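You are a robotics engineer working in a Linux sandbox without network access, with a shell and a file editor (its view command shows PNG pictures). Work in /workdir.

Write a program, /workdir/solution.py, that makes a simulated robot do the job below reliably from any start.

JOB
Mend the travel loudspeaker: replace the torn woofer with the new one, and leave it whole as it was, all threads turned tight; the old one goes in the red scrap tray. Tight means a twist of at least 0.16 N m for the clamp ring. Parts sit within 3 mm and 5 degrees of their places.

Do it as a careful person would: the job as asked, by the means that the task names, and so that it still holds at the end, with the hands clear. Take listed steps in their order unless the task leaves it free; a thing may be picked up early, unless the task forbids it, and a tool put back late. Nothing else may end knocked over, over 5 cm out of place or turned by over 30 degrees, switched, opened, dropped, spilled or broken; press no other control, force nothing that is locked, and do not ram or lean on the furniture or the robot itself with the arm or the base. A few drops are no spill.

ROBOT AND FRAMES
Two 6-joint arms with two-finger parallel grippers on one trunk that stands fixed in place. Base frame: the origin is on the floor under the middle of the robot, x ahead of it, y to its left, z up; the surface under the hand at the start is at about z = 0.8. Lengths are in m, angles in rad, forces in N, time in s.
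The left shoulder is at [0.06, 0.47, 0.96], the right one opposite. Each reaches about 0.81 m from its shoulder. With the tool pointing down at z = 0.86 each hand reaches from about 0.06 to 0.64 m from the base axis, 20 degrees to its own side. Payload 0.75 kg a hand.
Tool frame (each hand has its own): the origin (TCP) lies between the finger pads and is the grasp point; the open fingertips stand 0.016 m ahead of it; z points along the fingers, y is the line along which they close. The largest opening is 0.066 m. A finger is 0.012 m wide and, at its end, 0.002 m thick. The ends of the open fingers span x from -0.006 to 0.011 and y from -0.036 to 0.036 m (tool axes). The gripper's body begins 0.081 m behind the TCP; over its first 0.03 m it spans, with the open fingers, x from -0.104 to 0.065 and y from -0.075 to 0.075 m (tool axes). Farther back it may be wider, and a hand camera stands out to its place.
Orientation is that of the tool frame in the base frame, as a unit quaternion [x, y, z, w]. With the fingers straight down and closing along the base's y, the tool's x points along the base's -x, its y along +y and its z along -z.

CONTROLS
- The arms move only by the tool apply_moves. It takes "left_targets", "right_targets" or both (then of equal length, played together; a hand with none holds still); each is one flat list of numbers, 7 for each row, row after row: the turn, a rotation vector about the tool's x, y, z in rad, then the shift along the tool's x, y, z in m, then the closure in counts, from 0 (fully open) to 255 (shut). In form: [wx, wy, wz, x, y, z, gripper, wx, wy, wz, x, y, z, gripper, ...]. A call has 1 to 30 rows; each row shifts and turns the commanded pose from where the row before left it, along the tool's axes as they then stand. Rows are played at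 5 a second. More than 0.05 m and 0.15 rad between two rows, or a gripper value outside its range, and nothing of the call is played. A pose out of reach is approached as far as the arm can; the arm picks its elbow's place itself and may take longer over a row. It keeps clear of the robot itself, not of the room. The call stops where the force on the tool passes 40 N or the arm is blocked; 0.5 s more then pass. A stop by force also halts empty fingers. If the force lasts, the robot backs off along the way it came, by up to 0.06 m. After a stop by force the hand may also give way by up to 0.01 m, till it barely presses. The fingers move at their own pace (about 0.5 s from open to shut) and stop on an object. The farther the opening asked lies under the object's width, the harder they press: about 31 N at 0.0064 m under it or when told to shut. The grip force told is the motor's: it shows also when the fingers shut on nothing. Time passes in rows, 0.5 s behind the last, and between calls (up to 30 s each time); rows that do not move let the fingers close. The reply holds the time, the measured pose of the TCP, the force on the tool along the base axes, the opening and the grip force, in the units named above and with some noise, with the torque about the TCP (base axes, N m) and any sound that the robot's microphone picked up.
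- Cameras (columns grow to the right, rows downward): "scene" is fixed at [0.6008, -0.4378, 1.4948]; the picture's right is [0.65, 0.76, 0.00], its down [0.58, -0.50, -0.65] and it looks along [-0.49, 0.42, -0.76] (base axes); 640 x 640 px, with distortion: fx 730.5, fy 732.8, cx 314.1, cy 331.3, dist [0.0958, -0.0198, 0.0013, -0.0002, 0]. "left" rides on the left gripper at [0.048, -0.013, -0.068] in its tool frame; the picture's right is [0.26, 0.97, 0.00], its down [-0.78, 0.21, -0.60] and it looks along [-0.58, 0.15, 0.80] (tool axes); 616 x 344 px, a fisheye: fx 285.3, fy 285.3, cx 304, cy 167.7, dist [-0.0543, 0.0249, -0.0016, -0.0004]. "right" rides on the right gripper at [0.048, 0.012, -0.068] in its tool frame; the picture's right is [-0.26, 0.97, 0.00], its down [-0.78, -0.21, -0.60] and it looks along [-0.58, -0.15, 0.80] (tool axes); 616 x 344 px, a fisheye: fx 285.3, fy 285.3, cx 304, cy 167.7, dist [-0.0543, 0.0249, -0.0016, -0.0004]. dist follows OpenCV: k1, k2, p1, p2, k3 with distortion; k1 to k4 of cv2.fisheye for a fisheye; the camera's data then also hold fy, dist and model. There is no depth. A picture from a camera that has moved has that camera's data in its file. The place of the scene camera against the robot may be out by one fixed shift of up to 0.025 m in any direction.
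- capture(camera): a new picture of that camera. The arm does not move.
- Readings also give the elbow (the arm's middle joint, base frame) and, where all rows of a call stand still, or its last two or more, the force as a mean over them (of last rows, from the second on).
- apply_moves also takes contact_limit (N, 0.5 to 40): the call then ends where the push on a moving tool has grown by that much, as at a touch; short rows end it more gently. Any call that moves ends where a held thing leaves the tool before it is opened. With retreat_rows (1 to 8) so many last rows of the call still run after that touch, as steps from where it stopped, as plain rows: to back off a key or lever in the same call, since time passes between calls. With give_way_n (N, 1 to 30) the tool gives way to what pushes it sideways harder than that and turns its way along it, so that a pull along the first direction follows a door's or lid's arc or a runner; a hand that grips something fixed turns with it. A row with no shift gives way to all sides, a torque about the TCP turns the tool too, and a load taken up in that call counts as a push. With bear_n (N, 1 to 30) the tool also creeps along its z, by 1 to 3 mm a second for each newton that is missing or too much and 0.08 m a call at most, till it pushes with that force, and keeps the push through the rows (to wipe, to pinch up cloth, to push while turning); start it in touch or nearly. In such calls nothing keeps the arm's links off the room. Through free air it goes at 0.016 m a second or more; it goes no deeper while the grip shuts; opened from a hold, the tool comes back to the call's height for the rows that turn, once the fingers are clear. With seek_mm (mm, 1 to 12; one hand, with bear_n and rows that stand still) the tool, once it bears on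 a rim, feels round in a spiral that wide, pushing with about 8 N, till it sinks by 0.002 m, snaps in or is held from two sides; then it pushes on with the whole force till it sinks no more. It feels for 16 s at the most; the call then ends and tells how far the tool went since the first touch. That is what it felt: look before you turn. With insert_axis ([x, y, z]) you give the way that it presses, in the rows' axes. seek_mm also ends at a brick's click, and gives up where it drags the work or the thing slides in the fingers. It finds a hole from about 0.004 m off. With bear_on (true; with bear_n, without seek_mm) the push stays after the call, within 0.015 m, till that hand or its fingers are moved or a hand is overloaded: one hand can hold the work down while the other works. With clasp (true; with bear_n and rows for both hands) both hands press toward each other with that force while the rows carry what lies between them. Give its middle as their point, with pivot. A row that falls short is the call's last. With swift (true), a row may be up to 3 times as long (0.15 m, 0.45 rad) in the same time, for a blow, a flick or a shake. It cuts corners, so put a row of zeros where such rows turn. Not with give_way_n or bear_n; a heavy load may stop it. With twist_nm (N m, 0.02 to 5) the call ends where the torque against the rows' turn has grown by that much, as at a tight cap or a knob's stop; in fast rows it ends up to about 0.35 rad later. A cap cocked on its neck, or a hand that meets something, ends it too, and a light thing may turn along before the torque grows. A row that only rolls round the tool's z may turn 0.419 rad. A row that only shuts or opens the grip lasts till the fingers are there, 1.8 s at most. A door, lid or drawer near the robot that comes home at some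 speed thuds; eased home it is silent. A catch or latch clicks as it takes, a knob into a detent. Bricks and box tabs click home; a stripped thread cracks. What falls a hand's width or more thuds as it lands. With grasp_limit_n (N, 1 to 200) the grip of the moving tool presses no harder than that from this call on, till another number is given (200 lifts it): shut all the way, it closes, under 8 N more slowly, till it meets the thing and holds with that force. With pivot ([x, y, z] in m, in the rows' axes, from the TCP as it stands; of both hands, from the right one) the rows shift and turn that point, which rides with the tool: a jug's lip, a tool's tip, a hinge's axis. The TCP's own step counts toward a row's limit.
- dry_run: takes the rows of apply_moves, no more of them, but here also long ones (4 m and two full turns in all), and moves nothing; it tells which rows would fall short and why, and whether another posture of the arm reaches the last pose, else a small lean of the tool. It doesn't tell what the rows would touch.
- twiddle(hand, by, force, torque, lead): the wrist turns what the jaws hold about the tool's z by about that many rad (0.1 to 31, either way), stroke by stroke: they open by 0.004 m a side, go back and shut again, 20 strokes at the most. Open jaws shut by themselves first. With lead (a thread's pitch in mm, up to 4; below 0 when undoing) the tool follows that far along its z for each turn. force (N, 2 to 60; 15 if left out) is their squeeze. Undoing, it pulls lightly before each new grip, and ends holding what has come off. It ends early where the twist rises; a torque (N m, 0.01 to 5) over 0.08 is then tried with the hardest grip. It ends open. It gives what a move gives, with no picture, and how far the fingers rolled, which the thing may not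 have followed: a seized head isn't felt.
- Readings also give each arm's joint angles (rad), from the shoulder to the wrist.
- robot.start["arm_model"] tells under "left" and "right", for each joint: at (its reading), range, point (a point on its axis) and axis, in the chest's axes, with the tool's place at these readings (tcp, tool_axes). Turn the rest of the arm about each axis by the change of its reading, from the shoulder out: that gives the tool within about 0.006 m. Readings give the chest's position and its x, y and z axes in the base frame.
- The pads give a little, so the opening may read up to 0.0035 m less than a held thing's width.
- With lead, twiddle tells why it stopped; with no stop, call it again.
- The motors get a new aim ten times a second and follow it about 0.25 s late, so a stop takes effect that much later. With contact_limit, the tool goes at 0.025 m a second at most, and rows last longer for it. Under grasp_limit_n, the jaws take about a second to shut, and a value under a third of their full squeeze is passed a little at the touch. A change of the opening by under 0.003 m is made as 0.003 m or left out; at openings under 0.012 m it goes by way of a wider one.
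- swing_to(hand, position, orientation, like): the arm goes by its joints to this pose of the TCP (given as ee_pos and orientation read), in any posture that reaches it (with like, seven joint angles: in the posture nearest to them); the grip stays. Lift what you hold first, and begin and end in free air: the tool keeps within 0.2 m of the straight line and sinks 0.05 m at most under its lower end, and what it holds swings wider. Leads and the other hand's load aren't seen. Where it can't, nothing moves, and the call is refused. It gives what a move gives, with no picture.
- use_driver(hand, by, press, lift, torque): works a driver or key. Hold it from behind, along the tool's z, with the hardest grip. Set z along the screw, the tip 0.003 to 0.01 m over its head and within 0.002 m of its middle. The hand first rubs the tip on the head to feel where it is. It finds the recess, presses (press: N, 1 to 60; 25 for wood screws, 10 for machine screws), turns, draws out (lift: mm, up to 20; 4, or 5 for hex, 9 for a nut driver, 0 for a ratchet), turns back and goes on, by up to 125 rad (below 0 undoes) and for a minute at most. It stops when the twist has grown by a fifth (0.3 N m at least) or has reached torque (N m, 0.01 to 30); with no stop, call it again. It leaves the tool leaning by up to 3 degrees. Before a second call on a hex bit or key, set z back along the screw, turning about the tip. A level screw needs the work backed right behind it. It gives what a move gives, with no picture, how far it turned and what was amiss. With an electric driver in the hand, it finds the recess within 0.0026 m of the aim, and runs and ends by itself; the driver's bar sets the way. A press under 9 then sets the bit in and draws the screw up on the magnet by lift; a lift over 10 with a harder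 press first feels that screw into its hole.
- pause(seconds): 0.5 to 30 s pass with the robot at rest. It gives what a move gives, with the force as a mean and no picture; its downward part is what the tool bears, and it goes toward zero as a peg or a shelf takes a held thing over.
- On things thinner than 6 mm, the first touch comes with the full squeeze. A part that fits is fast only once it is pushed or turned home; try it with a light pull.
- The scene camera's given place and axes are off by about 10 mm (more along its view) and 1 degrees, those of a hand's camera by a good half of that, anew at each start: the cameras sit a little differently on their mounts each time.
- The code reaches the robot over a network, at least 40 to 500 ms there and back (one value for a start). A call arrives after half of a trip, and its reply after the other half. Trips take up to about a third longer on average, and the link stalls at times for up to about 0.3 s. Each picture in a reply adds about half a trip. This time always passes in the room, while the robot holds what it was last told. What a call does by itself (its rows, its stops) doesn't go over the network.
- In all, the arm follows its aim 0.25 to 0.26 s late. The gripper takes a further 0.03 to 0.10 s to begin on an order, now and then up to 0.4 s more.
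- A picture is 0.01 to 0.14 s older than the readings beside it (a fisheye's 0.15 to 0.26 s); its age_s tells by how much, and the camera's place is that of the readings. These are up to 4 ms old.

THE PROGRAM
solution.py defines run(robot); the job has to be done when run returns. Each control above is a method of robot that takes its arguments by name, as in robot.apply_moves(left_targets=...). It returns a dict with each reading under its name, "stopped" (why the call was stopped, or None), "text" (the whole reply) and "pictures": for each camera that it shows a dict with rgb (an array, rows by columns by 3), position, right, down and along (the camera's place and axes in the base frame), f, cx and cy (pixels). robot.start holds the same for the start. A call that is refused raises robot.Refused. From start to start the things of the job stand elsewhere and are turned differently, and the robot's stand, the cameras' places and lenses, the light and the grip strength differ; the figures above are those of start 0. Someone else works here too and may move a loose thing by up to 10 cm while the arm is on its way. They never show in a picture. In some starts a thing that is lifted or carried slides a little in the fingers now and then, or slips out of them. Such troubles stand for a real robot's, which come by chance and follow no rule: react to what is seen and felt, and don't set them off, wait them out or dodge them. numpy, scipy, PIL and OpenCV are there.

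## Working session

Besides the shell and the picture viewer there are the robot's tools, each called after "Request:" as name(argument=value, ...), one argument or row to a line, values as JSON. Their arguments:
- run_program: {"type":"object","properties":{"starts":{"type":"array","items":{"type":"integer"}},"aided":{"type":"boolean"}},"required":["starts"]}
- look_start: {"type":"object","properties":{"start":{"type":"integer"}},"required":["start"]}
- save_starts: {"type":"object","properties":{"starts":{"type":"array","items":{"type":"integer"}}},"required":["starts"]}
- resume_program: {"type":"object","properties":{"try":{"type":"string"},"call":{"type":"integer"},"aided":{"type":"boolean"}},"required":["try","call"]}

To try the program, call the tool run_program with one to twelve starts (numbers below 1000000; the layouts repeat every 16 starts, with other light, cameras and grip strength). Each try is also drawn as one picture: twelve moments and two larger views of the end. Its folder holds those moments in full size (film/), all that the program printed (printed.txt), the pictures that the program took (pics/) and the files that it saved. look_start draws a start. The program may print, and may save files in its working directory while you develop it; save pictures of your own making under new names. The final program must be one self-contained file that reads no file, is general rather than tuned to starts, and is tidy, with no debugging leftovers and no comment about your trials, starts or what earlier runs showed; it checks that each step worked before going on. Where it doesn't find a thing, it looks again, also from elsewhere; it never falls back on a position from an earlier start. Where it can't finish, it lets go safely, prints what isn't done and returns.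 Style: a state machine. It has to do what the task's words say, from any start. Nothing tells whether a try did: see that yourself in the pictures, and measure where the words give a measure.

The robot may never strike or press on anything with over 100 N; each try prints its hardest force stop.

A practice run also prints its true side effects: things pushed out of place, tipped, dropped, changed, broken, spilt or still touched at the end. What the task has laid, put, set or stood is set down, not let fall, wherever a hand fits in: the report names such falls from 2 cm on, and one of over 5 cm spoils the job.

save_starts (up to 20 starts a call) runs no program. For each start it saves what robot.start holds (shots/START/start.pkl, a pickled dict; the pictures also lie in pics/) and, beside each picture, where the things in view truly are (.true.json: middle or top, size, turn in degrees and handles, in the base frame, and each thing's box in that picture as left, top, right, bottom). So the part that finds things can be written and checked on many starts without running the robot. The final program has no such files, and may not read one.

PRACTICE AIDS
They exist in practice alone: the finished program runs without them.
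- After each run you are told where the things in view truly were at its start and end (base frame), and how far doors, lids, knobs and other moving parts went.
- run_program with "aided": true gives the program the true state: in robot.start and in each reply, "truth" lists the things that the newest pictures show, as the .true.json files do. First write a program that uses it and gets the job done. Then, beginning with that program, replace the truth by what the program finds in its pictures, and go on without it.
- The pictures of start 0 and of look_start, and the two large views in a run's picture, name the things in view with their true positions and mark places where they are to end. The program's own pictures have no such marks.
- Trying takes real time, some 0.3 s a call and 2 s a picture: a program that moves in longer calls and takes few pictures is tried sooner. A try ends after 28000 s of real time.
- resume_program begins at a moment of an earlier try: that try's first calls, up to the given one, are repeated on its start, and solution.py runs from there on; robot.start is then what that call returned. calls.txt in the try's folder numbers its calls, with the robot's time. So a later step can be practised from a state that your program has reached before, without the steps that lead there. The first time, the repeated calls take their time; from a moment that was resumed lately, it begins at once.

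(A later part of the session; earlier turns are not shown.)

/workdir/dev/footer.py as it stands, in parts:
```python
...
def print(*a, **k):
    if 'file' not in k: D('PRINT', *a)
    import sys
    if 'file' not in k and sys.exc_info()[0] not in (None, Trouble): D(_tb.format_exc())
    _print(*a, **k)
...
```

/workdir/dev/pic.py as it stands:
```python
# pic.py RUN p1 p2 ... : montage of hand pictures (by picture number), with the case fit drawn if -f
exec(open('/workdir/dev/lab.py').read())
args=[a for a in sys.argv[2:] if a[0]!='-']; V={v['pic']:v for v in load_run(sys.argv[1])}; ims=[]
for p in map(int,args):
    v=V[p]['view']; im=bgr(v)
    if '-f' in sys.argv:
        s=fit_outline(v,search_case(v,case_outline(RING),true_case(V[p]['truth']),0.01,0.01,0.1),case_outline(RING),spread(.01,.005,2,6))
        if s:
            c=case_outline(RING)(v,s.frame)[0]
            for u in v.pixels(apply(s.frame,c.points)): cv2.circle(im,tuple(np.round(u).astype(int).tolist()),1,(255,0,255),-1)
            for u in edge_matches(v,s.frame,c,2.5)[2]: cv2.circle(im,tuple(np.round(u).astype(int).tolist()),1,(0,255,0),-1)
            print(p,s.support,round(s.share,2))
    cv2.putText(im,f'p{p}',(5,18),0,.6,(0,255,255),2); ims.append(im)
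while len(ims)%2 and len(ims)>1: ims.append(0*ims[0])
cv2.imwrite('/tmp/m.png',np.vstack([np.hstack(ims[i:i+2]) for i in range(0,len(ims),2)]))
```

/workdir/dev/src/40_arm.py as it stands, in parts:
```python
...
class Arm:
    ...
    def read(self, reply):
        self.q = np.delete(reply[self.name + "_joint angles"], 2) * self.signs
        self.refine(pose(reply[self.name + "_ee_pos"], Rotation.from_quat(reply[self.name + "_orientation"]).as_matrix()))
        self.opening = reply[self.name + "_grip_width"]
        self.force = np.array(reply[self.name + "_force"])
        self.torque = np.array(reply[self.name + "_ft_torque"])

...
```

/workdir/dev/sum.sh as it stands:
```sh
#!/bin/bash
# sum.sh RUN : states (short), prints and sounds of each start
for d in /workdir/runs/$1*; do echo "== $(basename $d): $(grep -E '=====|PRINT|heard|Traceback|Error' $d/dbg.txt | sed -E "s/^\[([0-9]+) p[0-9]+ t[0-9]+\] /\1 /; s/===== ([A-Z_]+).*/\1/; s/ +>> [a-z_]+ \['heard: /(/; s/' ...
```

```bash
cd /workdir; dev/sum.sh 080 2>&1 | cut -c1-900 | head -60; ls runs/080_start32; ls runs/080_start32/pics | wc -l
```

```text
== 080_start25: 2 SEARCH 3 CALIBRATE 17 SLIDE 36 PULL_GRILLE 56(pop) 71 UNSCREW 161 SCRAP 184 INSERT 242 SEAT_RING 276 TIGHTEN 376 FIT_GRILLE 410 PRESS_GRILLE 424(snap) 427 CHECK 430 !The loudspeaker is mended. 430 END 
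== 080_start30: 2 SEARCH 3 CALIBRATE 17 SEARCH 18 SLIDE 39 PULL_GRILLE 68(pop) 83 UNSCREW 170 SCRAP 194 INSERT 232 SEAT_RING 275 TIGHTEN 330(thud, thud, thud) 334 !turn the clamp ring tight: the loudspeaker is not where it was 338 SEARCH 354 SLIDE 356 !slide the speaker within reach: the clamp ring is not where it was 360 SEARCH 384 !find a thing: the clamp ring is nowhere to be seen 388 SEARCH 411 !find a thing: the clamp ring is nowhere to be seen 415 SEARCH 438 !find a thing: the clamp ring is nowhere to be seen 442 SEARCH 465 !find a thing: the clamp ring is nowhere to be seen 469 SEARCH 492 !find a thing: the clamp ring is nowhere to be seen 497 !Not done: find a thing; slide the speaker within reach; set the clamp ring on its thread; turn the clamp  497 END 
== 080_start31: 2 SEARCH 3 CALIBRATE 21 SEARCH 22 SLIDE 38 PULL_GRILLE 62(pop) 78 !pull the grille off: the left arm was stopped in row 2 (left hand): the force on the tool passed its limit 83 PUT_DOWN 87 !set down what a hand holds: something is in the left hand's way 91 PUT_DOWN 108 UNSCREW 191 SCRAP 205 !put the torn woofer in the scrap tray: the scrap tray is not where it was 209 PUT_DOWN 219 SEARCH 222 SCRAP 245 INSERT 276 SEAT_RING 278 !set the clamp ring on its thread: the clamp ring stands elsewhere than planned for 282 SEAT_RING 314 TIGHTEN 406 FIT_GRILLE 455 PRESS_GRILLE 468(snap) 471 SLIDE_BACK 487 CHECK 491 !The loudspeaker is mended. 491 END 
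== 080_start32: 2 SEARCH 3 CALIBRATE 19 SLIDE 35 PULL_GRILLE 56(pop) 74 UNSCREW 156 SCRAP 179 INSERT 192 !put the new woofer in: the right arm was stopped in row 3 (right hand): the held thing left the tool 199 SEARCH 207 STAND_UP 219 !stand a fallen part on the bench: the right arm was stopped in row 7 (right hand): the held thing left th 226 SEARCH 234 STAND_UP 246 !stand a fallen part on the bench: the right arm was stopped in row 4 (right hand): the held thing left th 254 SEARCH 278 !find a thing: the new woofer is nowhere to be seen 282 SEARCH 326 !find a thing: the new woofer is nowhere to be seen 330 SEARCH 364 STAND_UP 364 !stand a fallen part on the bench: no hand can take the new woofer as it lies 368 STAND_UP 368 !stand a fallen part on the bench: no hand can take the new woofer as it lies 372 STAND_UP 372 !stand a fallen part on the bench: no hand can take the new woofer as i
== 080_start33: 2 SEARCH 3 CALIBRATE 17 PULL_GRILLE 39(pop) 54 UNSCREW 137 SCRAP 161 INSERT 196 SEAT_RING 235 TIGHTEN 329 FIT_GRILLE 372 PRESS_GRILLE 382(snap) 385 CHECK 388 !The loudspeaker is mended. 388 END 
== 080_start35: 2 SEARCH 3 CALIBRATE 18 PULL_GRILLE 45(pop) 60 UNSCREW 142 SCRAP 165 INSERT 167 !put the new woofer in: the new woofer is not where it was 171 SEARCH 174 INSERT 208 SEAT_RING 243 TIGHTEN 344 FIT_GRILLE 383 PRESS_GRILLE 393(snap) 396 CHECK 399 !The loudspeaker is mended. 399 END 
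== 080_start36: 2 SEARCH 3 CALIBRATE 19 SLIDE 37 PULL_GRILLE 64(pop) 80 UNSCREW 162 SCRAP 184 INSERT 227 SEAT_RING 259 TIGHTEN 362 FIT_GRILLE 399 PRESS_GRILLE 408(snap) 411 SLIDE_BACK 427 CHECK 430 !The loudspeaker is mended. 430 END 
== 080_start39: 2 SEARCH 3 CALIBRATE 17 PULL_GRILLE 40(pop) 55 UNSCREW 138 SCRAP 162 INSERT 194 SEAT_RING 230 TIGHTEN 328 FIT_GRILLE 330 !set the grille on: the grille stands elsewhere than planned for 334 FIT_GRILLE 337 !set the grille on: the grille is not where it was 341 SEARCH 348 FIT_GRILLE 379 PRESS_GRILLE 388(snap) 391 CHECK 395 !The loudspeaker is mended. 395 END 
calls.txt
ck_0002_SEARCH.pkl
ck_0003_CALIBRATE.pkl
ck_0019_SLIDE.pkl
ck_0035_PULL_GRILLE.pkl
ck_0074_UNSCREW.pkl
ck_0156_SCRAP.pkl
ck_0179_INSERT.pkl
ck_0199_SEARCH.pkl
ck_0207_STAND_UP.pkl
ck_0226_SEARCH.pkl
ck_0234_STAND_UP.pkl
ck_0254_SEARCH.pkl
ck_0282_SEARCH.pkl
ck_0330_SEARCH.pkl
ck_0364_STAND_UP.pkl
ck_0368_STAND_UP.pkl
ck_0372_STAND_UP.pkl
ck_0376_STAND_UP.pkl
dbg.txt
film
film.png
log.pkl
pics
printed.txt
solution.py
186
```

```bash
cd /workdir; cat dev/tr.py | head -30; python3 dev/tr.py 080_start32 179 256 n 2>&1 | cut -c1-190
```

```text
# tr.py RUN a b arm: readings with the truth per call
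import sys,pickle,glob,numpy as np
np.set_printoptions(precision=1,suppress=True,linewidth=220)
d=glob.glob(f'/workdir/runs/{sys.argv[1]}*')[0]; LOG,V=pickle.load(open(d+'/log.pkl','rb'))
first=int(open(d+'/dbg.txt').readline().split()[0][1:]); off=first if first>2 else 0
a,b=int(sys.argv[2]),int(sys.argv[3]); names=sys.argv[4] if len(sys.argv)>4 else 'sgrn'
N=dict(s='travel loudspeaker',g='round grille',r='clamp ring',n='new woofer',t='torn woofer')
for i,(m,k,r) in enumerate(LOG,1+off):
    if not a<=i<=b: continue
    T={t['name']:t for t in r.get('truth') or [] if 'centre' in t}
    s=' | '.join(f"{c} {np.round(np.array(T[N[c]]['centre'])*1e3).astype(int)} y{T[N[c]]['yaw']:.0f} t{T[N[c]]['tilt']}" for c in names if N[c] in T)
    if m=='capture': print(i,'look'); continue
    arm=k.get('hand') or ('left' if 'left_targets' in k else 'right')
    print(' '.join(f"{i} {m[:2]}{arm[0]} z{r[arm+'_ee_pos'][2]*1e3:.1f} q{r[arm+'_joint angles'][6]:.2f} F{np.round(r[arm+'_force']).astype(int)} T{r[arm+'_ft_torque'][2]:.2f} w{r[arm+'_grip_width']*1e3:.1f} {s}".split()))
179 look
180 apr z868.7 q0.66 F[0 0 1] T-0.05 w66.0 n [ 265 -139 812] y-158 t0
181 look
182 apr z851.7 q0.65 F[1 1 2] T0.00 w66.0 n [ 265 -139 812] y-158 t0
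183 look
184 swr z851.4 q0.65 F[0 0 2] T0.01 w66.0 n [ 265 -139 812] y-158 t0
185 apr z837.7 q0.64 F[1 0 1] T0.05 w66.0 n [ 265 -139 812] y-158 t0
186 apr z837.7 q0.64 F[ 0 -1 -1] T0.00 w66.0 n [ 265 -139 812] y-158 t0
187 apr z837.8 q0.64 F[ 0 -1 0] T0.01 w66.0 n [ 265 -139 812] y-158 t0
188 apr z838.0 q0.64 F[1 1 0] T0.00 w39.3 n [ 265 -140 813] y-158 t0
189 apr z838.0 q0.64 F[1 0 0] T0.05 w38.5 n [ 265 -140 813] y-158 t0
190 apr z867.2 q0.65 F[ 0 -1 -3] T-0.03 w38.5 n [ 264 -141 842] y-158 t0
191 look
192 apr z884.6 q0.67 F[ 0 0 -2] T-0.01 w0.0 n [ 207 -103 812] y-51 t180
193 swl z1047.4 q1.50 F[ 0 0 -1] T-0.01 w65.5 n [ 207 -103 812] y-51 t180
194 swr z885.1 q0.67 F[ 0 1 -1] T-0.01 w0.0 n [ 207 -103 812] y-51 t180
195 apr z885.1 q0.66 F[0 0 1] T0.03 w0.0 n [ 207 -103 812] y-51 t180
196 apr z884.9 q0.67 F[0 0 0] T-0.01 w4.0 n [ 207 -103 812] y-51 t180
197 apr z885.0 q0.66 F[-1 -1 1] T0.00 w66.0 n [ 207 -103 812] y-51 t180
198 apl z1047.7 q1.50 F[1 0 0] T-0.01 w65.5 n [ 207 -103 812] y-51 t180
199 apr z885.0 q0.66 F[ 0 -1 0] T-0.01 w66.0 n [ 207 -103 812] y-51 t180
200 apr z1044.5 q0.94 F[ 0 0 -2] T0.00 w66.0 n [ 207 -103 812] y-51 t180
201 look
202 apr z1046.0 q0.94 F[3 0 2] T-0.01 w66.0 n [ 207 -103 812] y-51 t180
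203 look
204 apr z914.8 q1.02 F[-3 -2 0] T-0.06 w66.0 n [ 207 -103 812] y-51 t180
205 look
206 apr z913.3 q0.32 F[-1 -2 0] T-0.03 w66.0 n [ 207 -103 812] y-51 t180
207 look
208 apr z874.6 q0.74 F[0 0 1] T0.06 w66.0 n [ 207 -103 812] y-51 t180
209 look
210 apr z856.9 q0.72 F[0 0 1] T0.06 w66.0 n [ 207 -103 812] y-51 t180
211 look
212 swr z856.2 q0.72 F[0 1 1] T0.03 w66.0 n [ 207 -103 812] y-51 t180
213 apr z838.8 q0.70 F[0 0 1] T0.07 w66.0 n [ 207 -103 812] y-51 t180
214 apr z839.0 q0.69 F[ 2 2 -2] T-0.08 w66.0 n [ 207 -103 812] y-51 t180
215 apr z839.9 q0.69 F[ 0 -1 -2] T-0.08 w66.0 n [ 207 -103 812] y-51 t180
216 apr z840.2 q0.69 F[ 1 1 -1] T0.05 w66.0 n [ 207 -103 812] y-51 t180
217 apr z840.7 q0.69 F[-1 -2 0] T-0.04 w29.7 n [ 207 -104 813] y-52 t180
218 apr z841.0 q0.69 F[-1 -1 0] T-0.02 w28.3 n [ 207 -104 812] y-52 t180
219 apr z863.9 q0.72 F[ 0 1 -2] T-0.05 w0.0 n [ 211 -108 812] y-54 t180
220 swl z1049.0 q1.50 F[ 0 -1 0] T-0.02 w65.5 n [ 211 -108 812] y-54 t180
221 swr z864.2 q0.72 F[0 0 0] T0.04 w0.0 n [ 211 -108 812] y-54 t180
222 apr z863.3 q0.72 F[-1 -1 0] T0.05 w0.0 n [ 211 -108 812] y-54 t180
223 apr z863.2 q0.72 F[-1 0 0] T0.00 w4.0 n [ 211 -108 812] y-54 t180
224 apr z862.5 q0.72 F[1 0 0] T0.04 w66.0 n [ 211 -108 812] y-54 t180
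225 apl z1049.4 q1.50 F[ 1 0 -1] T0.01 w65.5 n [ 211 -108 812] y-54 t180
226 apr z862.3 q0.72 F[0 0 1] T0.03 w66.0 n [ 211 -108 812] y-54 t180
227 apr z973.4 q0.92 F[-1 -1 -3] T-0.04 w66.0 n [ 211 -108 812] y-54 t180
228 look
229 apr z1045.9 q0.92 F[4 0 2] T-0.02 w66.0 n [ 211 -108 812] y-54 t180
230 look
231 apr z914.1 q1.17 F[-2 -2 0] T0.04 w66.0 n [ 211 -108 812] y-54 t180
232 look
233 apr z913.9 q0.50 F[-3 -4 0] T-0.04 w66.0 n [ 211 -108 812] y-54 t180
234 look
235 apr z878.9 q-2.32 F[0 1 1] T0.11 w66.0 n [ 211 -108 812] y-54 t180
236 look
237 apr z859.8 q-2.34 F[0 0 2] T0.12 w66.0 n [ 211 -108 812] y-54 t180
238 look
239 swr z859.0 q-2.34 F[-1 0 0] T0.06 w66.0 n [ 211 -108 812] y-54 t180
240 apr z843.8 q-2.37 F[-1 -3 2] T0.09 w66.0 n [ 211 -108 812] y-54 t180
241 apr z844.0 q-2.37 F[ 0 0 -2] T0.01 w66.0 n [ 211 -108 812] y-54 t180
242 apr z844.9 q-2.37 F[ 0 0 -2] T-0.01 w66.0 n [ 211 -108 812] y-54 t180
243 apr z845.1 q-2.37 F[0 0 0] T0.02 w66.0 n [ 211 -108 812] y-54 t180
244 apr z845.6 q-2.37 F[-2 0 0] T-0.03 w28.8 n [ 211 -108 813] y-55 t180
245 apr z846.7 q-2.37 F[ 1 -1 3] T0.00 w26.0 n [ 209 -107 812] y-59 t180
246 apr z853.2 q-2.35 F[ 0 1 -2] T-0.08 w0.0 n [ 195 -100 812] y-30 t180
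247 swl z1051.2 q1.50 F[1 0 0] T0.00 w65.5 n [ 195 -100 812] y-30 t180
248 swr z853.5 q-2.35 F[ 0 -1 1] T0.02 w0.0 n [ 195 -100 812] y-30 t180
249 apr z852.0 q-2.35 F[ 0 -1 0] T-0.02 w0.0 n [ 195 -100 812] y-30 t180
250 apr z851.4 q-2.35 F[2 1 1] T0.03 w4.0 n [ 195 -100 812] y-30 t180
251 apr z851.3 q-2.35 F[0 0 0] T0.00 w65.8 n [ 195 -100 812] y-30 t180
252 apr z879.6 q-2.31 F[-1 0 -2] T-0.08 w65.8 n [ 195 -100 812] y-30 t180
253 apl z1051.4 q1.50 F[1 1 0] T0.02 w65.5 n [ 195 -100 812] y-30 t180
254 apr z880.1 q-2.31 F[ 0 1 -2] T-0.11 w65.8 n [ 195 -100 812] y-30 t180
255 apr z963.6 q-2.91 F[ 1 3 -1] T-0.03 w65.8 n [ 195 -100 812] y-30 t180
256 look
```

```bash
cd /workdir; grep -n -E "identify|judge|=====|PRINT|>>" runs/080_start32/dbg.txt | sed -n '8,70p' | cut -c1-260; cat dev/src/35_strays.py
```

```text
47:[179 p32 t340] ===== INSERT loudspeaker [ 352 -212  824] y-85 t0 | grille [410 -84 810] y-150 t0 | ring [ 443 -166  808] y-48 t0 | torn [320   8 816] y-58 t0 | new [ 265 -139  812] y-158 t0
49:[192 p35 t361]   >> apply_moves ['stopped in row 3 (right hand): the held thing left the tool; the commanded pose is now the measured one']
50:[192 p35 t361] PRINT put the new woofer in: the right arm was stopped in row 3 (right hand): the held thing left the tool
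51:[199 p35 t368] ===== SEARCH loudspeaker [ 352 -212  824] y-85 t0 | grille [410 -84 810] y-150 t0 | ring [ 443 -166  808] y-48 t0 | torn [320   8 816] y-58 t0 | new [ 207 -103  812] y-51 t180
53:[207 p39 t404] identify new woofer 2 [228. -92. 825.] (array([ 210.9, -102.1,  813.1]), 178) | [' new [ 207 -103  812] y-51 t180']
54:[207 p39 t404] judge new woofer [ -89.2 -134.5  -55.4] 178.5
55:[207 p39 t404] ===== STAND_UP loudspeaker [ 352 -212  824] y-85 t0 | grille [410 -84 810] y-150 t0 | ring [ 443 -166  808] y-48 t0 | torn [320   8 816] y-58 t0 | new [ 207 -103  812] y-51 t180
57:[219 p41 t432]   >> apply_moves ['stopped in row 7 (right hand): the held thing left the tool; the commanded pose is now the measured one']
58:[219 p41 t432] PRINT stand a fallen part on the bench: the right arm was stopped in row 7 (right hand): the held thing left the tool
59:[226 p41 t439] ===== SEARCH loudspeaker [ 352 -212  824] y-85 t0 | grille [410 -84 810] y-150 t0 | ring [ 443 -166  808] y-48 t0 | torn [320   8 816] y-58 t0 | new [ 211 -108  812] y-54 t180
62:[234 p45 t467] identify new woofer 2 [232. -96. 825.] (array([ 215.5, -107.3,  813.1]), 178) | [' new [ 211 -108  812] y-54 t180']
63:[234 p45 t467] judge new woofer [ -83.2 -130.6  -55.4] 178.2
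64:[234 p45 t467] ===== STAND_UP loudspeaker [ 352 -212  824] y-85 t0 | grille [410 -84 810] y-150 t0 | ring [ 443 -166  808] y-48 t0 | torn [320   8 816] y-58 t0 | new [ 211 -108  812] y-54 t180
66:[246 p47 t498]   >> apply_moves ['stopped in row 4 (right hand): the held thing left the tool; the commanded pose is now the measured one']
67:[246 p47 t498] PRINT stand a fallen part on the bench: the right arm was stopped in row 4 (right hand): the held thing left the tool
68:[254 p47 t507] ===== SEARCH loudspeaker [ 352 -212  824] y-85 t0 | grille [410 -84 810] y-150 t0 | ring [ 443 -166  808] y-48 t0 | torn [320   8 816] y-58 t0 | new [ 195 -100  812] y-30 t180
69:[278 p57 t687] PRINT find a thing: the new woofer is nowhere to be seen
70:[282 p57 t697] ===== SEARCH loudspeaker [ 352 -212  824] y-85 t0 | grille [410 -84 810] y-150 t0 | ring [ 443 -166  808] y-48 t0 | torn [320   8 816] y-58 t0 | new [ 195 -100  812] y-30 t180
71:[302 p65 t813] identify new woofer 2 [312. 228. 825.] None | [' new [ 195 -100  812] y-30 t180']
74:[315 p70 t902] identify new woofer 2 [496. -72. 825.] None | [' new [ 195 -100  812] y-30 t180']
75:[322 p73 t940] identify new woofer 2 [336. 324. 825.] None | [' new [ 195 -100  812] y-30 t180']
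76:[326 p75 t960] identify new woofer 2 [392. 324. 825.] None | [' new [ 195 -100  812] y-30 t180']
77:[326 p75 t960] PRINT find a thing: the new woofer is nowhere to be seen
78:[330 p75 t968] ===== SEARCH loudspeaker [ 352 -212  824] y-85 t0 | grille [410 -84 810] y-150 t0 | ring [ 443 -166  808] y-48 t0 | torn [320   8 816] y-58 t0 | new [ 195 -100  812] y-30 t180
81:[337 p78 t988] identify new woofer 2 [ 312. -156.  825.] None | [' new [ 195 -100  812] y-30 t180']
84:[343 p81 t1029] identify new woofer 2 [392.  16. 825.] None | [' new [ 195 -100  812] y-30 t180']
85:[357 p87 t1107] identify new woofer 2 [256. 228. 825.] None | [' new [ 195 -100  812] y-30 t180']
88:[364 p90 t1136] identify new woofer 2 [ 204. -116.  825.] (array([199.5, -97.3, 812.7]), 178) | [' new [ 195 -100  812] y-30 t180']
89:[364 p90 t1136] judge new woofer [ -93.4 -145.4  -55.8] 178.2
90:[364 p90 t1136] ===== STAND_UP loudspeaker [ 352 -212  824] y-85 t0 | grille [410 -84 810] y-150 t0 | ring [ 443 -166  808] y-48 t0 | torn [320   8 816] y-58 t0 | new [ 195 -100  812] y-30 t180
91:[364 p90 t1136] PRINT stand a fallen part on the bench: no hand can take the new woofer as it lies
92:[368 p90 t1147] ===== STAND_UP loudspeaker [ 352 -212  824] y-85 t0 | grille [410 -84 810] y-150 t0 | ring [ 443 -166  808] y-48 t0 | torn [320   8 816] y-58 t0 | new [ 195 -100  812] y-30 t180
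93:[368 p90 t1147] PRINT stand a fallen part on the bench: no hand can take the new woofer as it lies
94:[372 p90 t1153] ===== STAND_UP loudspeaker [ 352 -212  824] y-85 t0 | grille [410 -84 810] y-150 t0 | ring [ 443 -166  808] y-48 t0 | torn [320   8 816] y-58 t0 | new [ 195 -100  812] y-30 t180
95:[372 p90 t1153] PRINT stand a fallen part on the bench: no hand can take the new woofer as it lies
96:[376 p90 t1158] ===== STAND_UP loudspeaker [ 352 -212  824] y-85 t0 | grille [410 -84 810] y-150 t0 | ring [ 443 -166  808] y-48 t0 | torn [320   8 816] y-58 t0 | new [ 195 -100  812] y-30 t180
97:[376 p90 t1158] PRINT stand a fallen part on the bench: no hand can take the new woofer as it lies
98:[381 p90 t1169] PRINT Not done: stand a fallen part on the bench; put the new woofer in; set the clamp ring on its thread; turn the clamp ring tight; set the grille on; press the grille home; check the work.
99:[381 p90 t1169] ===== END loudspeaker [ 352 -212  824] y-85 t0 | grille [410 -84 810] y-150 t0 | ring [ 443 -166  808] y-48 t0 | torn [320   8 816] y-58 t0 | new [ 195 -100  812] y-30 t180


# ---------------------------------------------------------------- parts in any pose
# A part is a solid of revolution. Each band of its profile runs on to a corner (radius, depth in mm) and has a look.

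WOOFER_BODY = [(20, 0, "black"), (20, 6, "black"), (14, 15, "black"), (13, 15.2, "metal"), (13, 24.8, "metal"), (0, 25, "metal")]
PROFILES = {GRILLE: [(0, 0.2, None), (25, 0, "holes"), (29, 0.2, "metal"), (29, 20.5, "metal"), (27, 20.3, "metal"),
                     (27, 2, "metal"), (0, 1.8, "holes")],
            RING: [(17.2, 0.2, None), (25.5, 0, "orange"), (25.5, 16, "knurl"), (22.4, 15.8, "orange"), (22.4, 3.2, "knurl"),
                   (17.2, 3, "knurl"), (17.2, 0.2, "knurl")],
            NEW: [(0, 0, None), (5.7, 1.7, "black"), (14.25, 1.5, "yellow"), *WOOFER_BODY],
            TORN: [(0, 1.7, None), (15, 1.5, "paper"), *WOOFER_BODY]}
TELLING = {GRILLE: ["holes"], RING: ["orange"], NEW: ["black", "yellow"], TORN: ["black"]}
LEAST_MATCH = {GRILLE: (0.17, -0.3), RING: (0.2, -0.03), NEW: (0.0, -0.03), TORN: (0.0, -0.03)}
LINES = (np.ones((1, 11)), np.ones((11, 1)), np.eye(9), np.eye(9)[::-1])
BENCH_EDGE = 0.2
MAGNET_RADIUS = 0.0143     # as the fingers meet it, next to the basket
RESTING_TILTS = np.radians([0, 67, 90, 180])
ALL_AXES = np.concatenate([circle(int(32 * np.sin(tilt)) + 1) * np.sin(tilt) + Z * np.cos(tilt) for tilt in np.linspace(0, np.pi, 17)])
MAP_STEP = 0.004
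MAP_SHAPE = (140, 260)
MAP = grid(*(np.arange(count) * MAP_STEP for count in MAP_SHAPE), [0.0]) + [0.16, -0.52, TABLE]     # points all over the bench


def evidence(view, look):
    """For each pixel, how far it speaks for (up to 1) or against (down to -1) a surface with that look."""
    brightness = view.smooth.max(0)
    if look in ("orange", "yellow"):
        return 2 * getattr(view, look) - 1
    if look == "knurl":
        return np.maximum(2 * view.orange - 1, view.dull * (1 - view.teal) * (1 - view.red) - 1.1)
    if look == "holes":
        blue = view.colour[..., 2]
        around = np.min([cv2.morphologyEx(blue, cv2.MORPH_CLOSE, line.astype(np.uint8)) for line in LINES], axis=0)
        return 2 * ramp(cv2.blur((around - blue) / (around + 0.1), (11, 11)), 0.012, 0.04) * (1 - view.teal) * (1 - view.red) - 1
    plain = ramp(view.saturation, 0.45, 0.3) * (1 - view.teal)
    if look == "black":
        return 2 * plain * ramp(brightness, 0.75, 0.35) - 1
    if look == "paper":
        return plain * (1 + 0.6 * ramp(brightness, 0.95, 0.75)) - 1
    return plain * (0.95 + 0.2 * ramp(brightness, 1.0, 0.8)) - 1


def first_band(profile, eyes, rays):
    """The number of the band that each ray meets first, or 0; eyes and rays are in the part's frame, in mm."""
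    (ex, ey, ez), (rx, ry, rz) = np.moveaxis(eyes, -1, 0), np.moveaxis(rays, -1, 0)
    flat, cross, aside = rx * rx + ry * ry, ex * rx + ey * ry, ex * ex + ey * ey
    nearest, band = np.full(rx.shape, np.inf), np.zeros(rx.shape, int)
    for index, ((r0, d0, _), (r1, d1, _)) in enumerate(zip(profile, profile[1:]), 1):
        slope = (r1 - r0) / (d0 - d1)
        radius, growth = r0 + slope * (ez + d0), slope * rz
        a, b = flat - growth * growth, cross - radius * growth
        square = b * b - a * (aside - radius * radius)
        root = np.sqrt(np.abs(square))
        for distance in ((-b - root) / a, (-b + root) / a):
            hit = (square > 0) & (distance < nearest) & (abs(ez + distance * rz + (d0 + d1) / 2) < abs(d1 - d0) / 2)
            nearest[hit], band[hit] = distance[hit], index
    return band


def axes_along(up):
    """Axes with this z, and with a level y; for one direction or a stack of them."""
    side = unit(np.cross(Z, up) + Y * 1e-9)
    return np.stack([np.cross(side, up), side, up], -1)


def extent(part, up):
    """How far the part reaches below and above the middle of its top face, when its axis points along `up`."""
    radii, depths = np.array([corner[:2] for corner in PROFILES[part]]).T * 1e-3
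    rise, lean = np.asarray(up)[..., 2:], np.linalg.norm(np.asarray(up)[..., :2], axis=-1, keepdims=True)
    return (radii * lean + depths * rise).max(-1), (radii * lean - depths * rise).max(-1)


def middle_of(part, frame):
    return apply(frame, -Z * part.height / 2)


def upright(frame):
    return tilt_of(frame) < np.radians(12)


def foot_of(part, frame):
    """The height of the part's lowest point."""
    return frame[2, 3] - extent(part, frame[:3, 2])[0]


def on_case(part, frame):
    return foot_of(part, frame) > TABLE + 0.028


def resting(part, point, tilt=0.0):
    """The poses, all round, in which the part rests on the point with that tilt."""
    poses = []
    for heading, signed in grid(HEADINGS, [tilt, -tilt]) if tilt else grid(HEADINGS[::2], [0.0]):
        axes = about_z(heading) @ about_y(signed)
        poses.append(pose(point + axes[:, 2] * [1, 1, 0] * part.height / 2 + Z * extent(part, axes[:, 2])[0], axes))
    return poses


class Window:
    """A square bundle of a view's rays round a point, with what their pixels say for each look of a part and for edges."""

    def __init__(self, view, part, point, half, count):
        self.part, self.point, self.count, self.pitch = part, point, count, 2 * half / (count - 1)
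        self.eye = view.frame[:3, 3]
        self.axes = axes_along(unit(point - self.eye))
        points = apply(pose(point, self.axes), grid(*[np.linspace(-half, half, count)] * 2, [0.0]))
        self.rays, pixels = unit(points - self.eye), view.pixels(points).reshape(count, count, 2)
        blur = 0.45 * self.pitch * view.focal[0] / np.linalg.norm(point - self.eye)
        looks = list(dict.fromkeys(look for _, _, look in PROFILES[part]))
        self.faces = np.array([looks.index(look) for _, _, look in PROFILES[part]])
        votes = [sample(cv2.GaussianBlur(evidence(view, look), (0, 0), blur), pixels) for look in looks[1:]]
        shades = np.log([sample(cv2.GaussianBlur(shade, (0, 0), blur), pixels) + 0.1 for shade in cv2.split(view.colour)])
        steps = [np.tanh(np.linalg.norm(shades - np.roll(shades, -1, axis), axis=0) / 0.5) - 0.35 for axis in (1, 2)]
        self.shown = view.shows(pixels) * sample(view.clear, pixels)
        self.images = np.r_[np.minimum(votes, 0.4), steps] * self.shown
        size = part.radius / self.pitch
        self.weights = np.r_[np.full(len(votes), 1 / (np.pi * size ** 2)), [1 / (8 * size)] * 2]

    def layers(self, middles, ups):
        """For each pose of the part, where its looks and its edges would show."""
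        axes = axes_along(ups)
        eyes = np.einsum("hi,hij->hj", self.eye - middles - ups * self.part.height / 2, axes)[:, None] * 1e3
        faces = self.faces[first_band(PROFILES[self.part], eyes, self.rays @ axes)].reshape(-1, self.count, self.count)
        return np.stack([faces == face for face in range(1, self.faces.max() + 1)]
                        + [faces != np.roll(faces, -1, axis) for axis in (1, 2)], 1)

    def score(self, middles, ups):
        return (self.layers(middles, ups) * self.images).sum((2, 3)) @ self.weights

    def scan(self, middles, ups):
        """Rough scores for many places (columns) with each axis (rows), got by sliding its layers over the window."""
        layers = self.layers(self.point, ups)[..., ::-1, ::-1] * self.weights[:, None, None]
        maps = signal.fftconvolve(layers, self.images[None], "same", axes=(2, 3)).sum(1)
        cells = (middles - self.point) @ self.axes[:, :2] / self.pitch + self.count // 2
        return np.array([sample(image.T, places) for image, places in zip(maps, cells)])

    def match(self, middle, up):
        """The mean vote for the part's looks, and the vote for its edges that holds on three quarters of its sides."""
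        layers = self.layers(middle[None], up[None])[0]
        cells = np.indices(layers.shape[1:]).T - np.mean(np.nonzero(layers[:-2].any(0)), axis=1)
        sectors = (np.angle(cells @ [1, 1j]).T * 4 / np.pi).round().astype(int) % 8
        votes, weights = layers * self.images, layers * self.shown + 1e-6
        edges, counts = (np.bincount(sectors.ravel(), image[-2:].sum(0).ravel(), 8) for image in (votes, weights))
        return votes[:-2].sum() / weights[:-2].sum(), np.sort((edges - 0.3) / (counts + 3))[2]


def locate(views, part, guess, reach, any_tilt=True, edge_slack=0.0):
    """The pose within about `reach` of the guess, resting on what that rests on, that best explains the views; or None."""
    centre = middle_of(part, guess)
    low, high = (TABLE + 0.03, TABLE + 0.06) if on_case(part, guess) else (foot_of(part, guess),) * 2

    def rest_height(ups):
        return extent(part, ups)[0] - ups[:, 2] * part.height / 2

    def leaning(ups):
        return 0.2 * np.minimum(abs(np.arccos(ups[:, 2:].clip(-1, 1)) - RESTING_TILTS).min(1), 0.25)

    ups = ALL_AXES if any_tilt else guess[None, :3, 2]
    places = grid(centre[0] + span(reach, 0.002), centre[1] + span(reach, 0.002), np.arange(low, high + 0.001, 0.007))
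    places = places[places[:, 0] > min(BENCH_EDGE, centre[0])]
    middles = places + Z * rest_height(ups)[:, None, None]
    scores = np.mean([Window(view, part, centre, 1.3 * part.radius + reach, 49).scan(middles, ups) for view in views], axis=0)
    best = np.argsort(leaning(ups) - scores.max(1))[:30]
    middles, ups = middles[best, scores[best].argmax(1)], ups[best]
    windows = [Window(view, part, middles[0], 1.3 * part.radius + 0.008, 41) for view in views]
    random = np.random.default_rng(0)
    for stage, scatter in enumerate(0.7 ** np.arange(6)):
        picks = random.integers(len(middles), size=200)
        middles = np.r_[middles, middles[picks] + random.normal(0, 0.002 * scatter, (len(picks), 3))]
        ups = np.r_[ups, unit(ups[picks] + random.normal(0, (0.12 if any_tilt else 0.03) * scatter, (len(picks), 3)))]
        foot = middles[:, 2] - rest_height(ups)
        score = np.mean([window.score(middles, ups) for window in windows], axis=0)
        best = np.argsort(20 * abs(foot - foot.clip(low, high)) + leaning(ups) - score)[:20 - 3 * stage]
        middles, ups = middles[best], ups[best]
    match = np.mean([window.match(middles[0], ups[0]) for window in windows], axis=0) + [0.0, edge_slack]
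    return placed(middles[0], axes_along(ups[0]), -Z * part.height / 2) if all(match > LEAST_MATCH[part]) else None


def identify(views, part, guess):
    """The pose of a part that may lie anyhow: from its sharp marks where its top faces up, else from its whole shape."""
    frame = locate(views, part, guess, 0.025)
    rough = guess if frame is None else frame
    if part is TORN or (part is RING and tilt_of(rough) > 0.7):
        return frame
    starts = [pose(middle_of(part, rough) + Z * part.height / 2)] + [rough] * bool(0.1 < tilt_of(rough) < 0.7)
    for view in views:
        for start in starts:
            seen = see_part(view, part, start, 0.012, 0.003, 6)
            if seen and seen.share > 0.75 and seen.frame[2, 3] > TABLE + part.height - 0.007:
                return seen.frame
    return frame


def likely_places(view, part):
    """Points on the bench at which the view shows a patch of the part's size and look."""
    points = MAP + Z * 0.015
    pixels = view.pixels(points)
    image = cv2.GaussianBlur(np.max([evidence(view, look) for look in TELLING[part]], axis=0), (0, 0), 1.0)
    shown = (view.shows(pixels) * sample(view.clear, pixels)).reshape(MAP_SHAPE)
    plan, size = sample(image, pixels).reshape(MAP_SHAPE) * shown, part.radius / MAP_STEP
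    inner, outer = (ndimage.gaussian_filter(plan, width) / (ndimage.gaussian_filter(shown, width) + 0.05)
                    for width in (0.7 * size, 2 * size))
    patch = (inner - outer) * shown
    return points[((patch == ndimage.maximum_filter(patch, int(2 * size))) & (patch > 0.25)).ravel()]
```

```bash
cd /workdir; python3 dev/pic.py 080_start32 38 39 40 41 46 47; grep -E "learn" runs/080_start32/dbg.txt | tail -8 | cut -c1-250; python3 dev/calls.py 080_start32 208 219 right | cut -c1-220
```

```text
[313 p69 t899] learn right 45 1.0 miss [ 2.3  0.3  0.8 -0.5  0.2 -0.1] rest [ 0.1  0.   0.4 -0.3  0.3  0.1] case [ 355.4 -176.4] -84.8 err [ 2.1  0.4 -0.5 -3.8 -2.7 -1.6] [-1.1 -0.6 -0.6]
[315 p70 t902] learn right 30 0.86 miss [-0.7 -0.3 -0.1  0.3  0.5  0.2] rest [-0.6 -0.1 -0.2  0.3  0.5  0.1] case [ 355.5 -176.6] -84.7 err [ 2.1  0.4 -0.4 -3.8 -2.8 -1.6] [-1.1 -0.6 -0.4]
[335 p77 t982] learn right 117 0.9 miss [-0.7 -1.5 -0.9  0.2 -0.2 -0.1] rest [ 0.1  0.1 -0.4  0.2 -0.2  0.1] case [ 355.1 -178.1] -84.8 err [ 2.1  0.4 -0.5 -3.9 -2.8 -1.6] [-1.1 -0.6 -0.1]
[337 p78 t988] learn right 147 0.99 miss [-0.1 -0.4 -0.7 -0.  -0.3  0.3] rest [ 0.  -0.1 -0.3 -0.  -0.2  0.1] case [ 354.4 -178.7] -84.7 err [ 2.1  0.3 -0.4 -3.8 -2.8 -1.5] [-1.1 -0.5  0.2]
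[341 p80 t1026] learn left 66 0.66 miss [-0.7  3.2  1.6 -0.2 -0.1 -0.1] rest [ 0.4  1.5  1.4 -0.2 -0.1 -0.2] case [ 353.5 -177.1] -84.5 err [ 1.3  0.1  0.1 -1.4  0.8  0.4] [0.8 0.4 0.9]
[343 p81 t1029] learn left 163 0.77 miss [ 0.1  0.9  1.3 -0.7 -0.8  0.1] rest [ 0.3  0.3  0.2 -0.5 -0.7  0.1] case [ 353.2 -176.1] -84.5 err [ 1.3  0.2 -0.  -1.4  1.1  0.5] [0.8 0.1 0.8]
[362 p89 t1131] learn right 48 0.94 miss [-1.5 -0.5  1.9  0.1 -0.1  0.2] rest [-1.1  0.1  1.7  0.1 -0.1  0.2] case [ 353.5 -176.3] -84.5 err [ 2.2  0.4 -0.6 -3.7 -2.7 -1.6] [-1.2  0.1 -0.5]
[364 p90 t1136] learn right 28 0.9 miss [-1.5  0.6  0.7  0.1  0.   0.2] rest [-0.7  0.4  0.6  0.1 -0.   0.1] case [ 353.5 -176.5] -84.5 err [ 2.1  0.3 -0.5 -3.8 -2.7 -1.7] [-1.2  0.2 -0.7]
208 apply r n15 t415 p[ 224.8 -104. 874.6] q5 0.74 F[0 0 1] Tz0.06 w66.0
209 look r louds [ 352 -212 824] y-85 t0 | grill [410 -84 810] y-150 t0 | ring [ 443 -166 808] y-48 t0 | torn [320 8 816] y-58 t0 | new [ 207 -103 812] y-51 t180
210 apply r n2 t418 p[ 225.7 -104.1 856.9] q5 0.72 F[0 0 1] Tz0.06 w66.0
211 look r 
212 swing r n0 t421 p[ 225.5 -104.5 856.2] q5 0.72 F[0 1 1] Tz0.03 w66.0
213 apply r n6 t423 p[ 225.4 -104.7 838.8] q5 0.70 F[0 0 1] Tz0.07 w66.0
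214 apply r n2 t424 p[ 224.8 -103.7 839. ] q5 0.69 F[ 2 2 -2] Tz-0.08 w66.0
215 apply r n2 t425 p[ 224. -104.6 839.9] q5 0.69 F[ 0 -1 -2] Tz-0.08 w66.0
216 apply r n2 t426 p[ 224.1 -104.6 840.2] q5 0.69 F[ 1 1 -1] Tz0.05 w66.0
217 apply r n1 t429 p[ 224.9 -104.4 840.7] q5 0.69 F[-1 -2 0] Tz-0.04 w29.7 {'grasp_limit_n': 4}
218 apply r n2 t430 p[ 225. -104.3 841. ] q5 0.69 F[-1 -1 0] Tz-0.02 w28.3 {'grasp_limit_n': 200}
219 apply r n9 t432 p[ 225. -105.3 863.9] q5 0.72 F[ 0 1 -2] Tz-0.05 w0.0 stopped in row 7 (right hand): the held thing left the tool;
```

View /tmp/m.png

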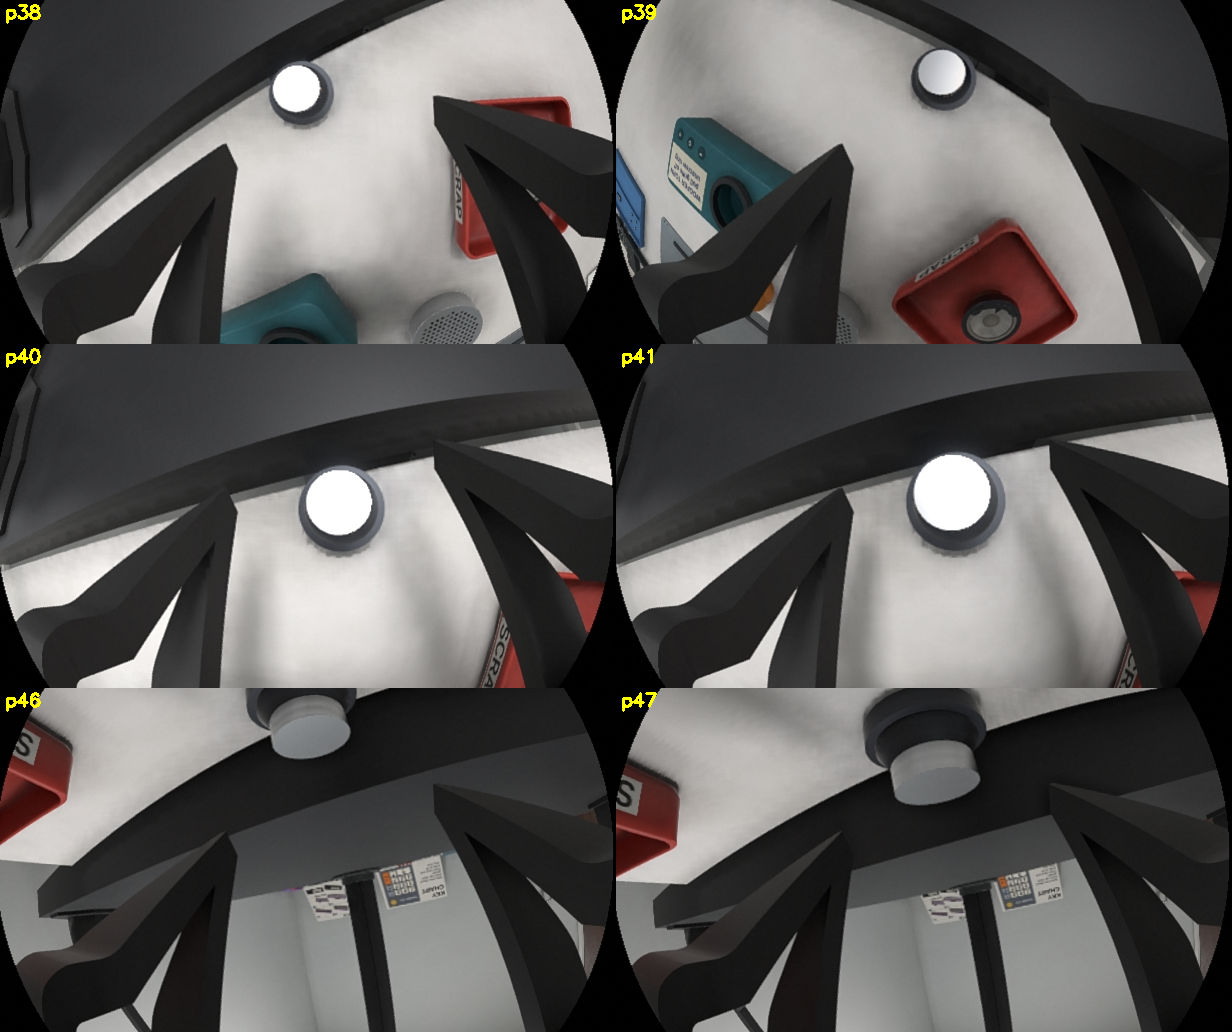

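```bash
cd /workdir; cat > dev/standups.py <<'E'
# every STAND_UP in the logs: what lay how, and how it ended
import glob,re,sys,os
for f in sorted(glob.glob('/workdir/runs/0[5-9]*/dbg.txt')+glob.glob('/workdir/runs/1*/dbg.txt')):
    L=open(f).read().split('\n'); marks=[i for i,l in enumerate(L) if '=====' in l]
    for a,b in zip(marks,marks[1:]):
        if 'STAND_UP' not in L[a]: continue
        def tilts(l): return {m[0]:(m[1],int(m[2])) for m in re.findall(r'(grille|ring|new) (\[[^\]]*\]) y-?\d+ t(\d+)',l)}
        t0,t1=tilts(L[a]),tilts(L[b])
        odd=[k for k in t0 if t0[k][1]>10]
        pr=[l.split('bench: ')[-1][-45:] for l in L[a:b] if 'PRINT' in l]
        print(f.split('/')[-2],L[a].split()[0],[(k,' '.join(t0[k][0].split()),t0[k][1],t1.get(k,(0,'?'))[1]) for k in odd],pr)
E
python3 dev/standups.py | cut -c1-170
```

```text
057_start7 [321 [('new', '[ 212 -144 812]', 180, 180)] ['the new woofer is not where it was']
057_start7 [398 [('new', '[ 212 -144 812]', 180, 180)] ['the new woofer is not where it was']
057_start8 [210 [] []
059_start7 [207 [('new', '[ 212 -144 812]', 180, 180)] ['no hand can take the new woofer as it lies']
059_start7 [211 [('new', '[ 212 -144 812]', 180, 180)] ['no hand can take the new woofer as it lies']
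059_start7 [215 [('new', '[ 212 -144 812]', 180, 180)] ['no hand can take the new woofer as it lies']
059_start7 [219 [('new', '[ 212 -144 812]', 180, 180)] ['no hand can take the new woofer as it lies']
059_start7 [223 [('new', '[ 212 -144 812]', 180, 180)] ['no hand can take the new woofer as it lies']
059_start7 [227 [('new', '[ 212 -144 812]', 180, 180)] ['no hand can take the new woofer as it lies', 'le on; press the grille home; check the work.']
060_start7 [207 [('new', '[ 212 -144 812]', 180, 180)] []
060_start7 [235 [('new', '[ 360 -173 812]', 180, 180)] [' 4 (right hand): the held thing left the tool']
060_start7 [259 [('new', '[ 351 -169 812]', 180, 180)] [' 5 (right hand): the held thing left the tool']
060_start7 [284 [('new', '[ 340 -169 812]', 180, 180)] ['the fingers have not closed on the new woofer']
060_start7 [301 [('new', '[ 340 -168 812]', 180, 180)] [' 4 (right hand): the held thing left the tool']
060_start7 [326 [('new', '[ 342 -158 812]', 180, 180)] [' 4 (right hand): the held thing left the tool']
061_start7 [207 [('new', '[ 212 -144 812]', 180, 180)] []
061_start7 [235 [('new', '[ 360 -173 812]', 180, 66)] []
061_start7 [269 [('new', '[ 365 -173 817]', 66, 67)] []
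061_start7 [297 [('new', '[ 362 -173 816]', 67, 0)] []
067_start13 [236 [('new', '[641 -81 818]', 76, 0)] []
076_start1 [189 [('new', '[ 284 -252 817]', 66, 0)] []
076_start2 [207 [('new', '[292 -76 816]', 67, 0)] []
076_start6 [501 [('new', '[ 435 -392 817]', 66, 66)] ['the clamp ring is not where it was']
076_start6 [513 [('new', '[ 435 -392 817]', 66, 66)] []
080_start32 [207 [('new', '[ 207 -103 812]', 180, 180)] [' 7 (right hand): the held thing left the tool']
080_start32 [234 [('new', '[ 211 -108 812]', 180, 180)] [' 4 (right hand): the held thing left the tool']
080_start32 [364 [('new', '[ 195 -100 812]', 180, 180)] ['no hand can take the new woofer as it lies']
080_start32 [368 [('new', '[ 195 -100 812]', 180, 180)] ['no hand can take the new woofer as it lies']
080_start32 [372 [('new', '[ 195 -100 812]', 180, 180)] ['no hand can take the new woofer as it lies']
080_start32 [376 [('new', '[ 195 -100 812]', 180, 180)] ['no hand can take the new woofer as it lies', 'le on; press the grille home; check the work.']
```

```bash
cd /workdir; cat > dev/slips.py <<'E'
# every loss of a held part in the logs, how it came to lie, and how the try ended
import glob,re,sys,os
for f in sorted(glob.glob('/workdir/runs/0[4-9]*/dbg.txt')+glob.glob('/workdir/runs/1*/dbg.txt')):
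    if f.split('/')[-2][:3]<sys.argv[1]: continue
    L=open(f).read().split('\n'); marks=[i for i,l in enumerate(L) if '=====' in l]
    end='OK' if any('is mended' in l for l in L) else 'FAIL' if any('Not done' in l for l in L) else '-'
    for a,b in zip(marks,marks[1:]):
        if not any('PRINT' in l and ('left the tool' in l or 'slipped' in l) for l in L[a:b]): continue
        def tilts(l): return {m[0]:(' '.join(m[1].split()),int(m[2])) for m in re.findall(r'(grille|ring|new|torn) (\[[^\]]*\]) y-?\d+ t(\d+)',l)}
        t0,t1=tilts(L[a]),tilts(L[b])
        print(f.split('/')[-2],L[a].split()[0],L[a].split()[4],[(k,t0[k][0],t1.get(k)) for k in t0 if t0[k]!=t1.get(k)],end)
E
python3 dev/slips.py 040 | cut -c1-200; ls -d runs/0[4-9]* | wc -l
```

```text
043_start5 [176 INSERT [('grille', '[397 62 810]', ('[402 67 810]', 0)), ('new', '[ 236 -193 812]', ('[578 66 818]', 67))] -
050_start0 [34 PULL_GRILLE [('grille', '[ 348 -180 852]', ('[ 349 -180 854]', 0)), ('ring', '[ 348 -180 851]', ('[ 349 -180 851]', 0)), ('torn', '[ 348 -180 843]', ('[ 349 -180 843]', 0))] FAIL
050_start5 [154 INSERT [('new', '[ 236 -193 812]', ('[ 250 -166 812]', 0))] OK
051_start7 [175 SCRAP [('torn', '[259 -56 843]', ('[279 110 820]', 66))] FAIL
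057_start7 [175 INSERT [('new', '[ 247 -197 812]', ('[ 212 -144 812]', 180))] FAIL
060_start7 [235 STAND_UP [('new', '[ 360 -173 812]', ('[ 351 -169 812]', 180))] FAIL
060_start7 [259 STAND_UP [('new', '[ 351 -169 812]', ('[ 340 -169 812]', 180))] FAIL
060_start7 [301 STAND_UP [('new', '[ 340 -168 812]', ('[ 342 -158 812]', 180))] FAIL
060_start7 [326 STAND_UP [('new', '[ 342 -158 812]', ('[ 343 -147 812]', 180))] FAIL
076_start1 [161 INSERT [('new', '[ 266 -240 812]', ('[ 284 -252 817]', 66))] OK
076_start3 [215 SEAT_RING [('ring', '[478 233 808]', ('[ 52 -216 71]', 90)), ('new', '[369 110 843]', ('[361 -72 812]', 180))] FAIL
076_start5 [638 SEAT_RING [('ring', '[276 90 808]', ('[277 87 808]', 0))] OK
077_start22 [148 SCRAP [('torn', '[ 352 -132 843]', ('[ 351 -133 843]', 0))] OK
079_start17 [607 PRESS_GRILLE [('grille', '[300 -13 854]', ('[299 -13 854]', 0))] OK
079_start22 [341 FIT_GRILLE [('grille', '[404 -54 810]', ('[ 366 -128 881]', 1)), ('ring', '[ 352 -132 851]', ('[ 366 -127 851]', 0)), ('new', '[ 353 -132 843]', ('[ 367 -127 843]', 0))] OK
080_start32 [179 INSERT [('new', '[ 265 -139 812]', ('[ 207 -103 812]', 180))] FAIL
080_start32 [207 STAND_UP [('new', '[ 207 -103 812]', ('[ 211 -108 812]', 180))] FAIL
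080_start32 [234 STAND_UP [('new', '[ 211 -108 812]', ('[ 195 -100 812]', 180))] FAIL
104
```

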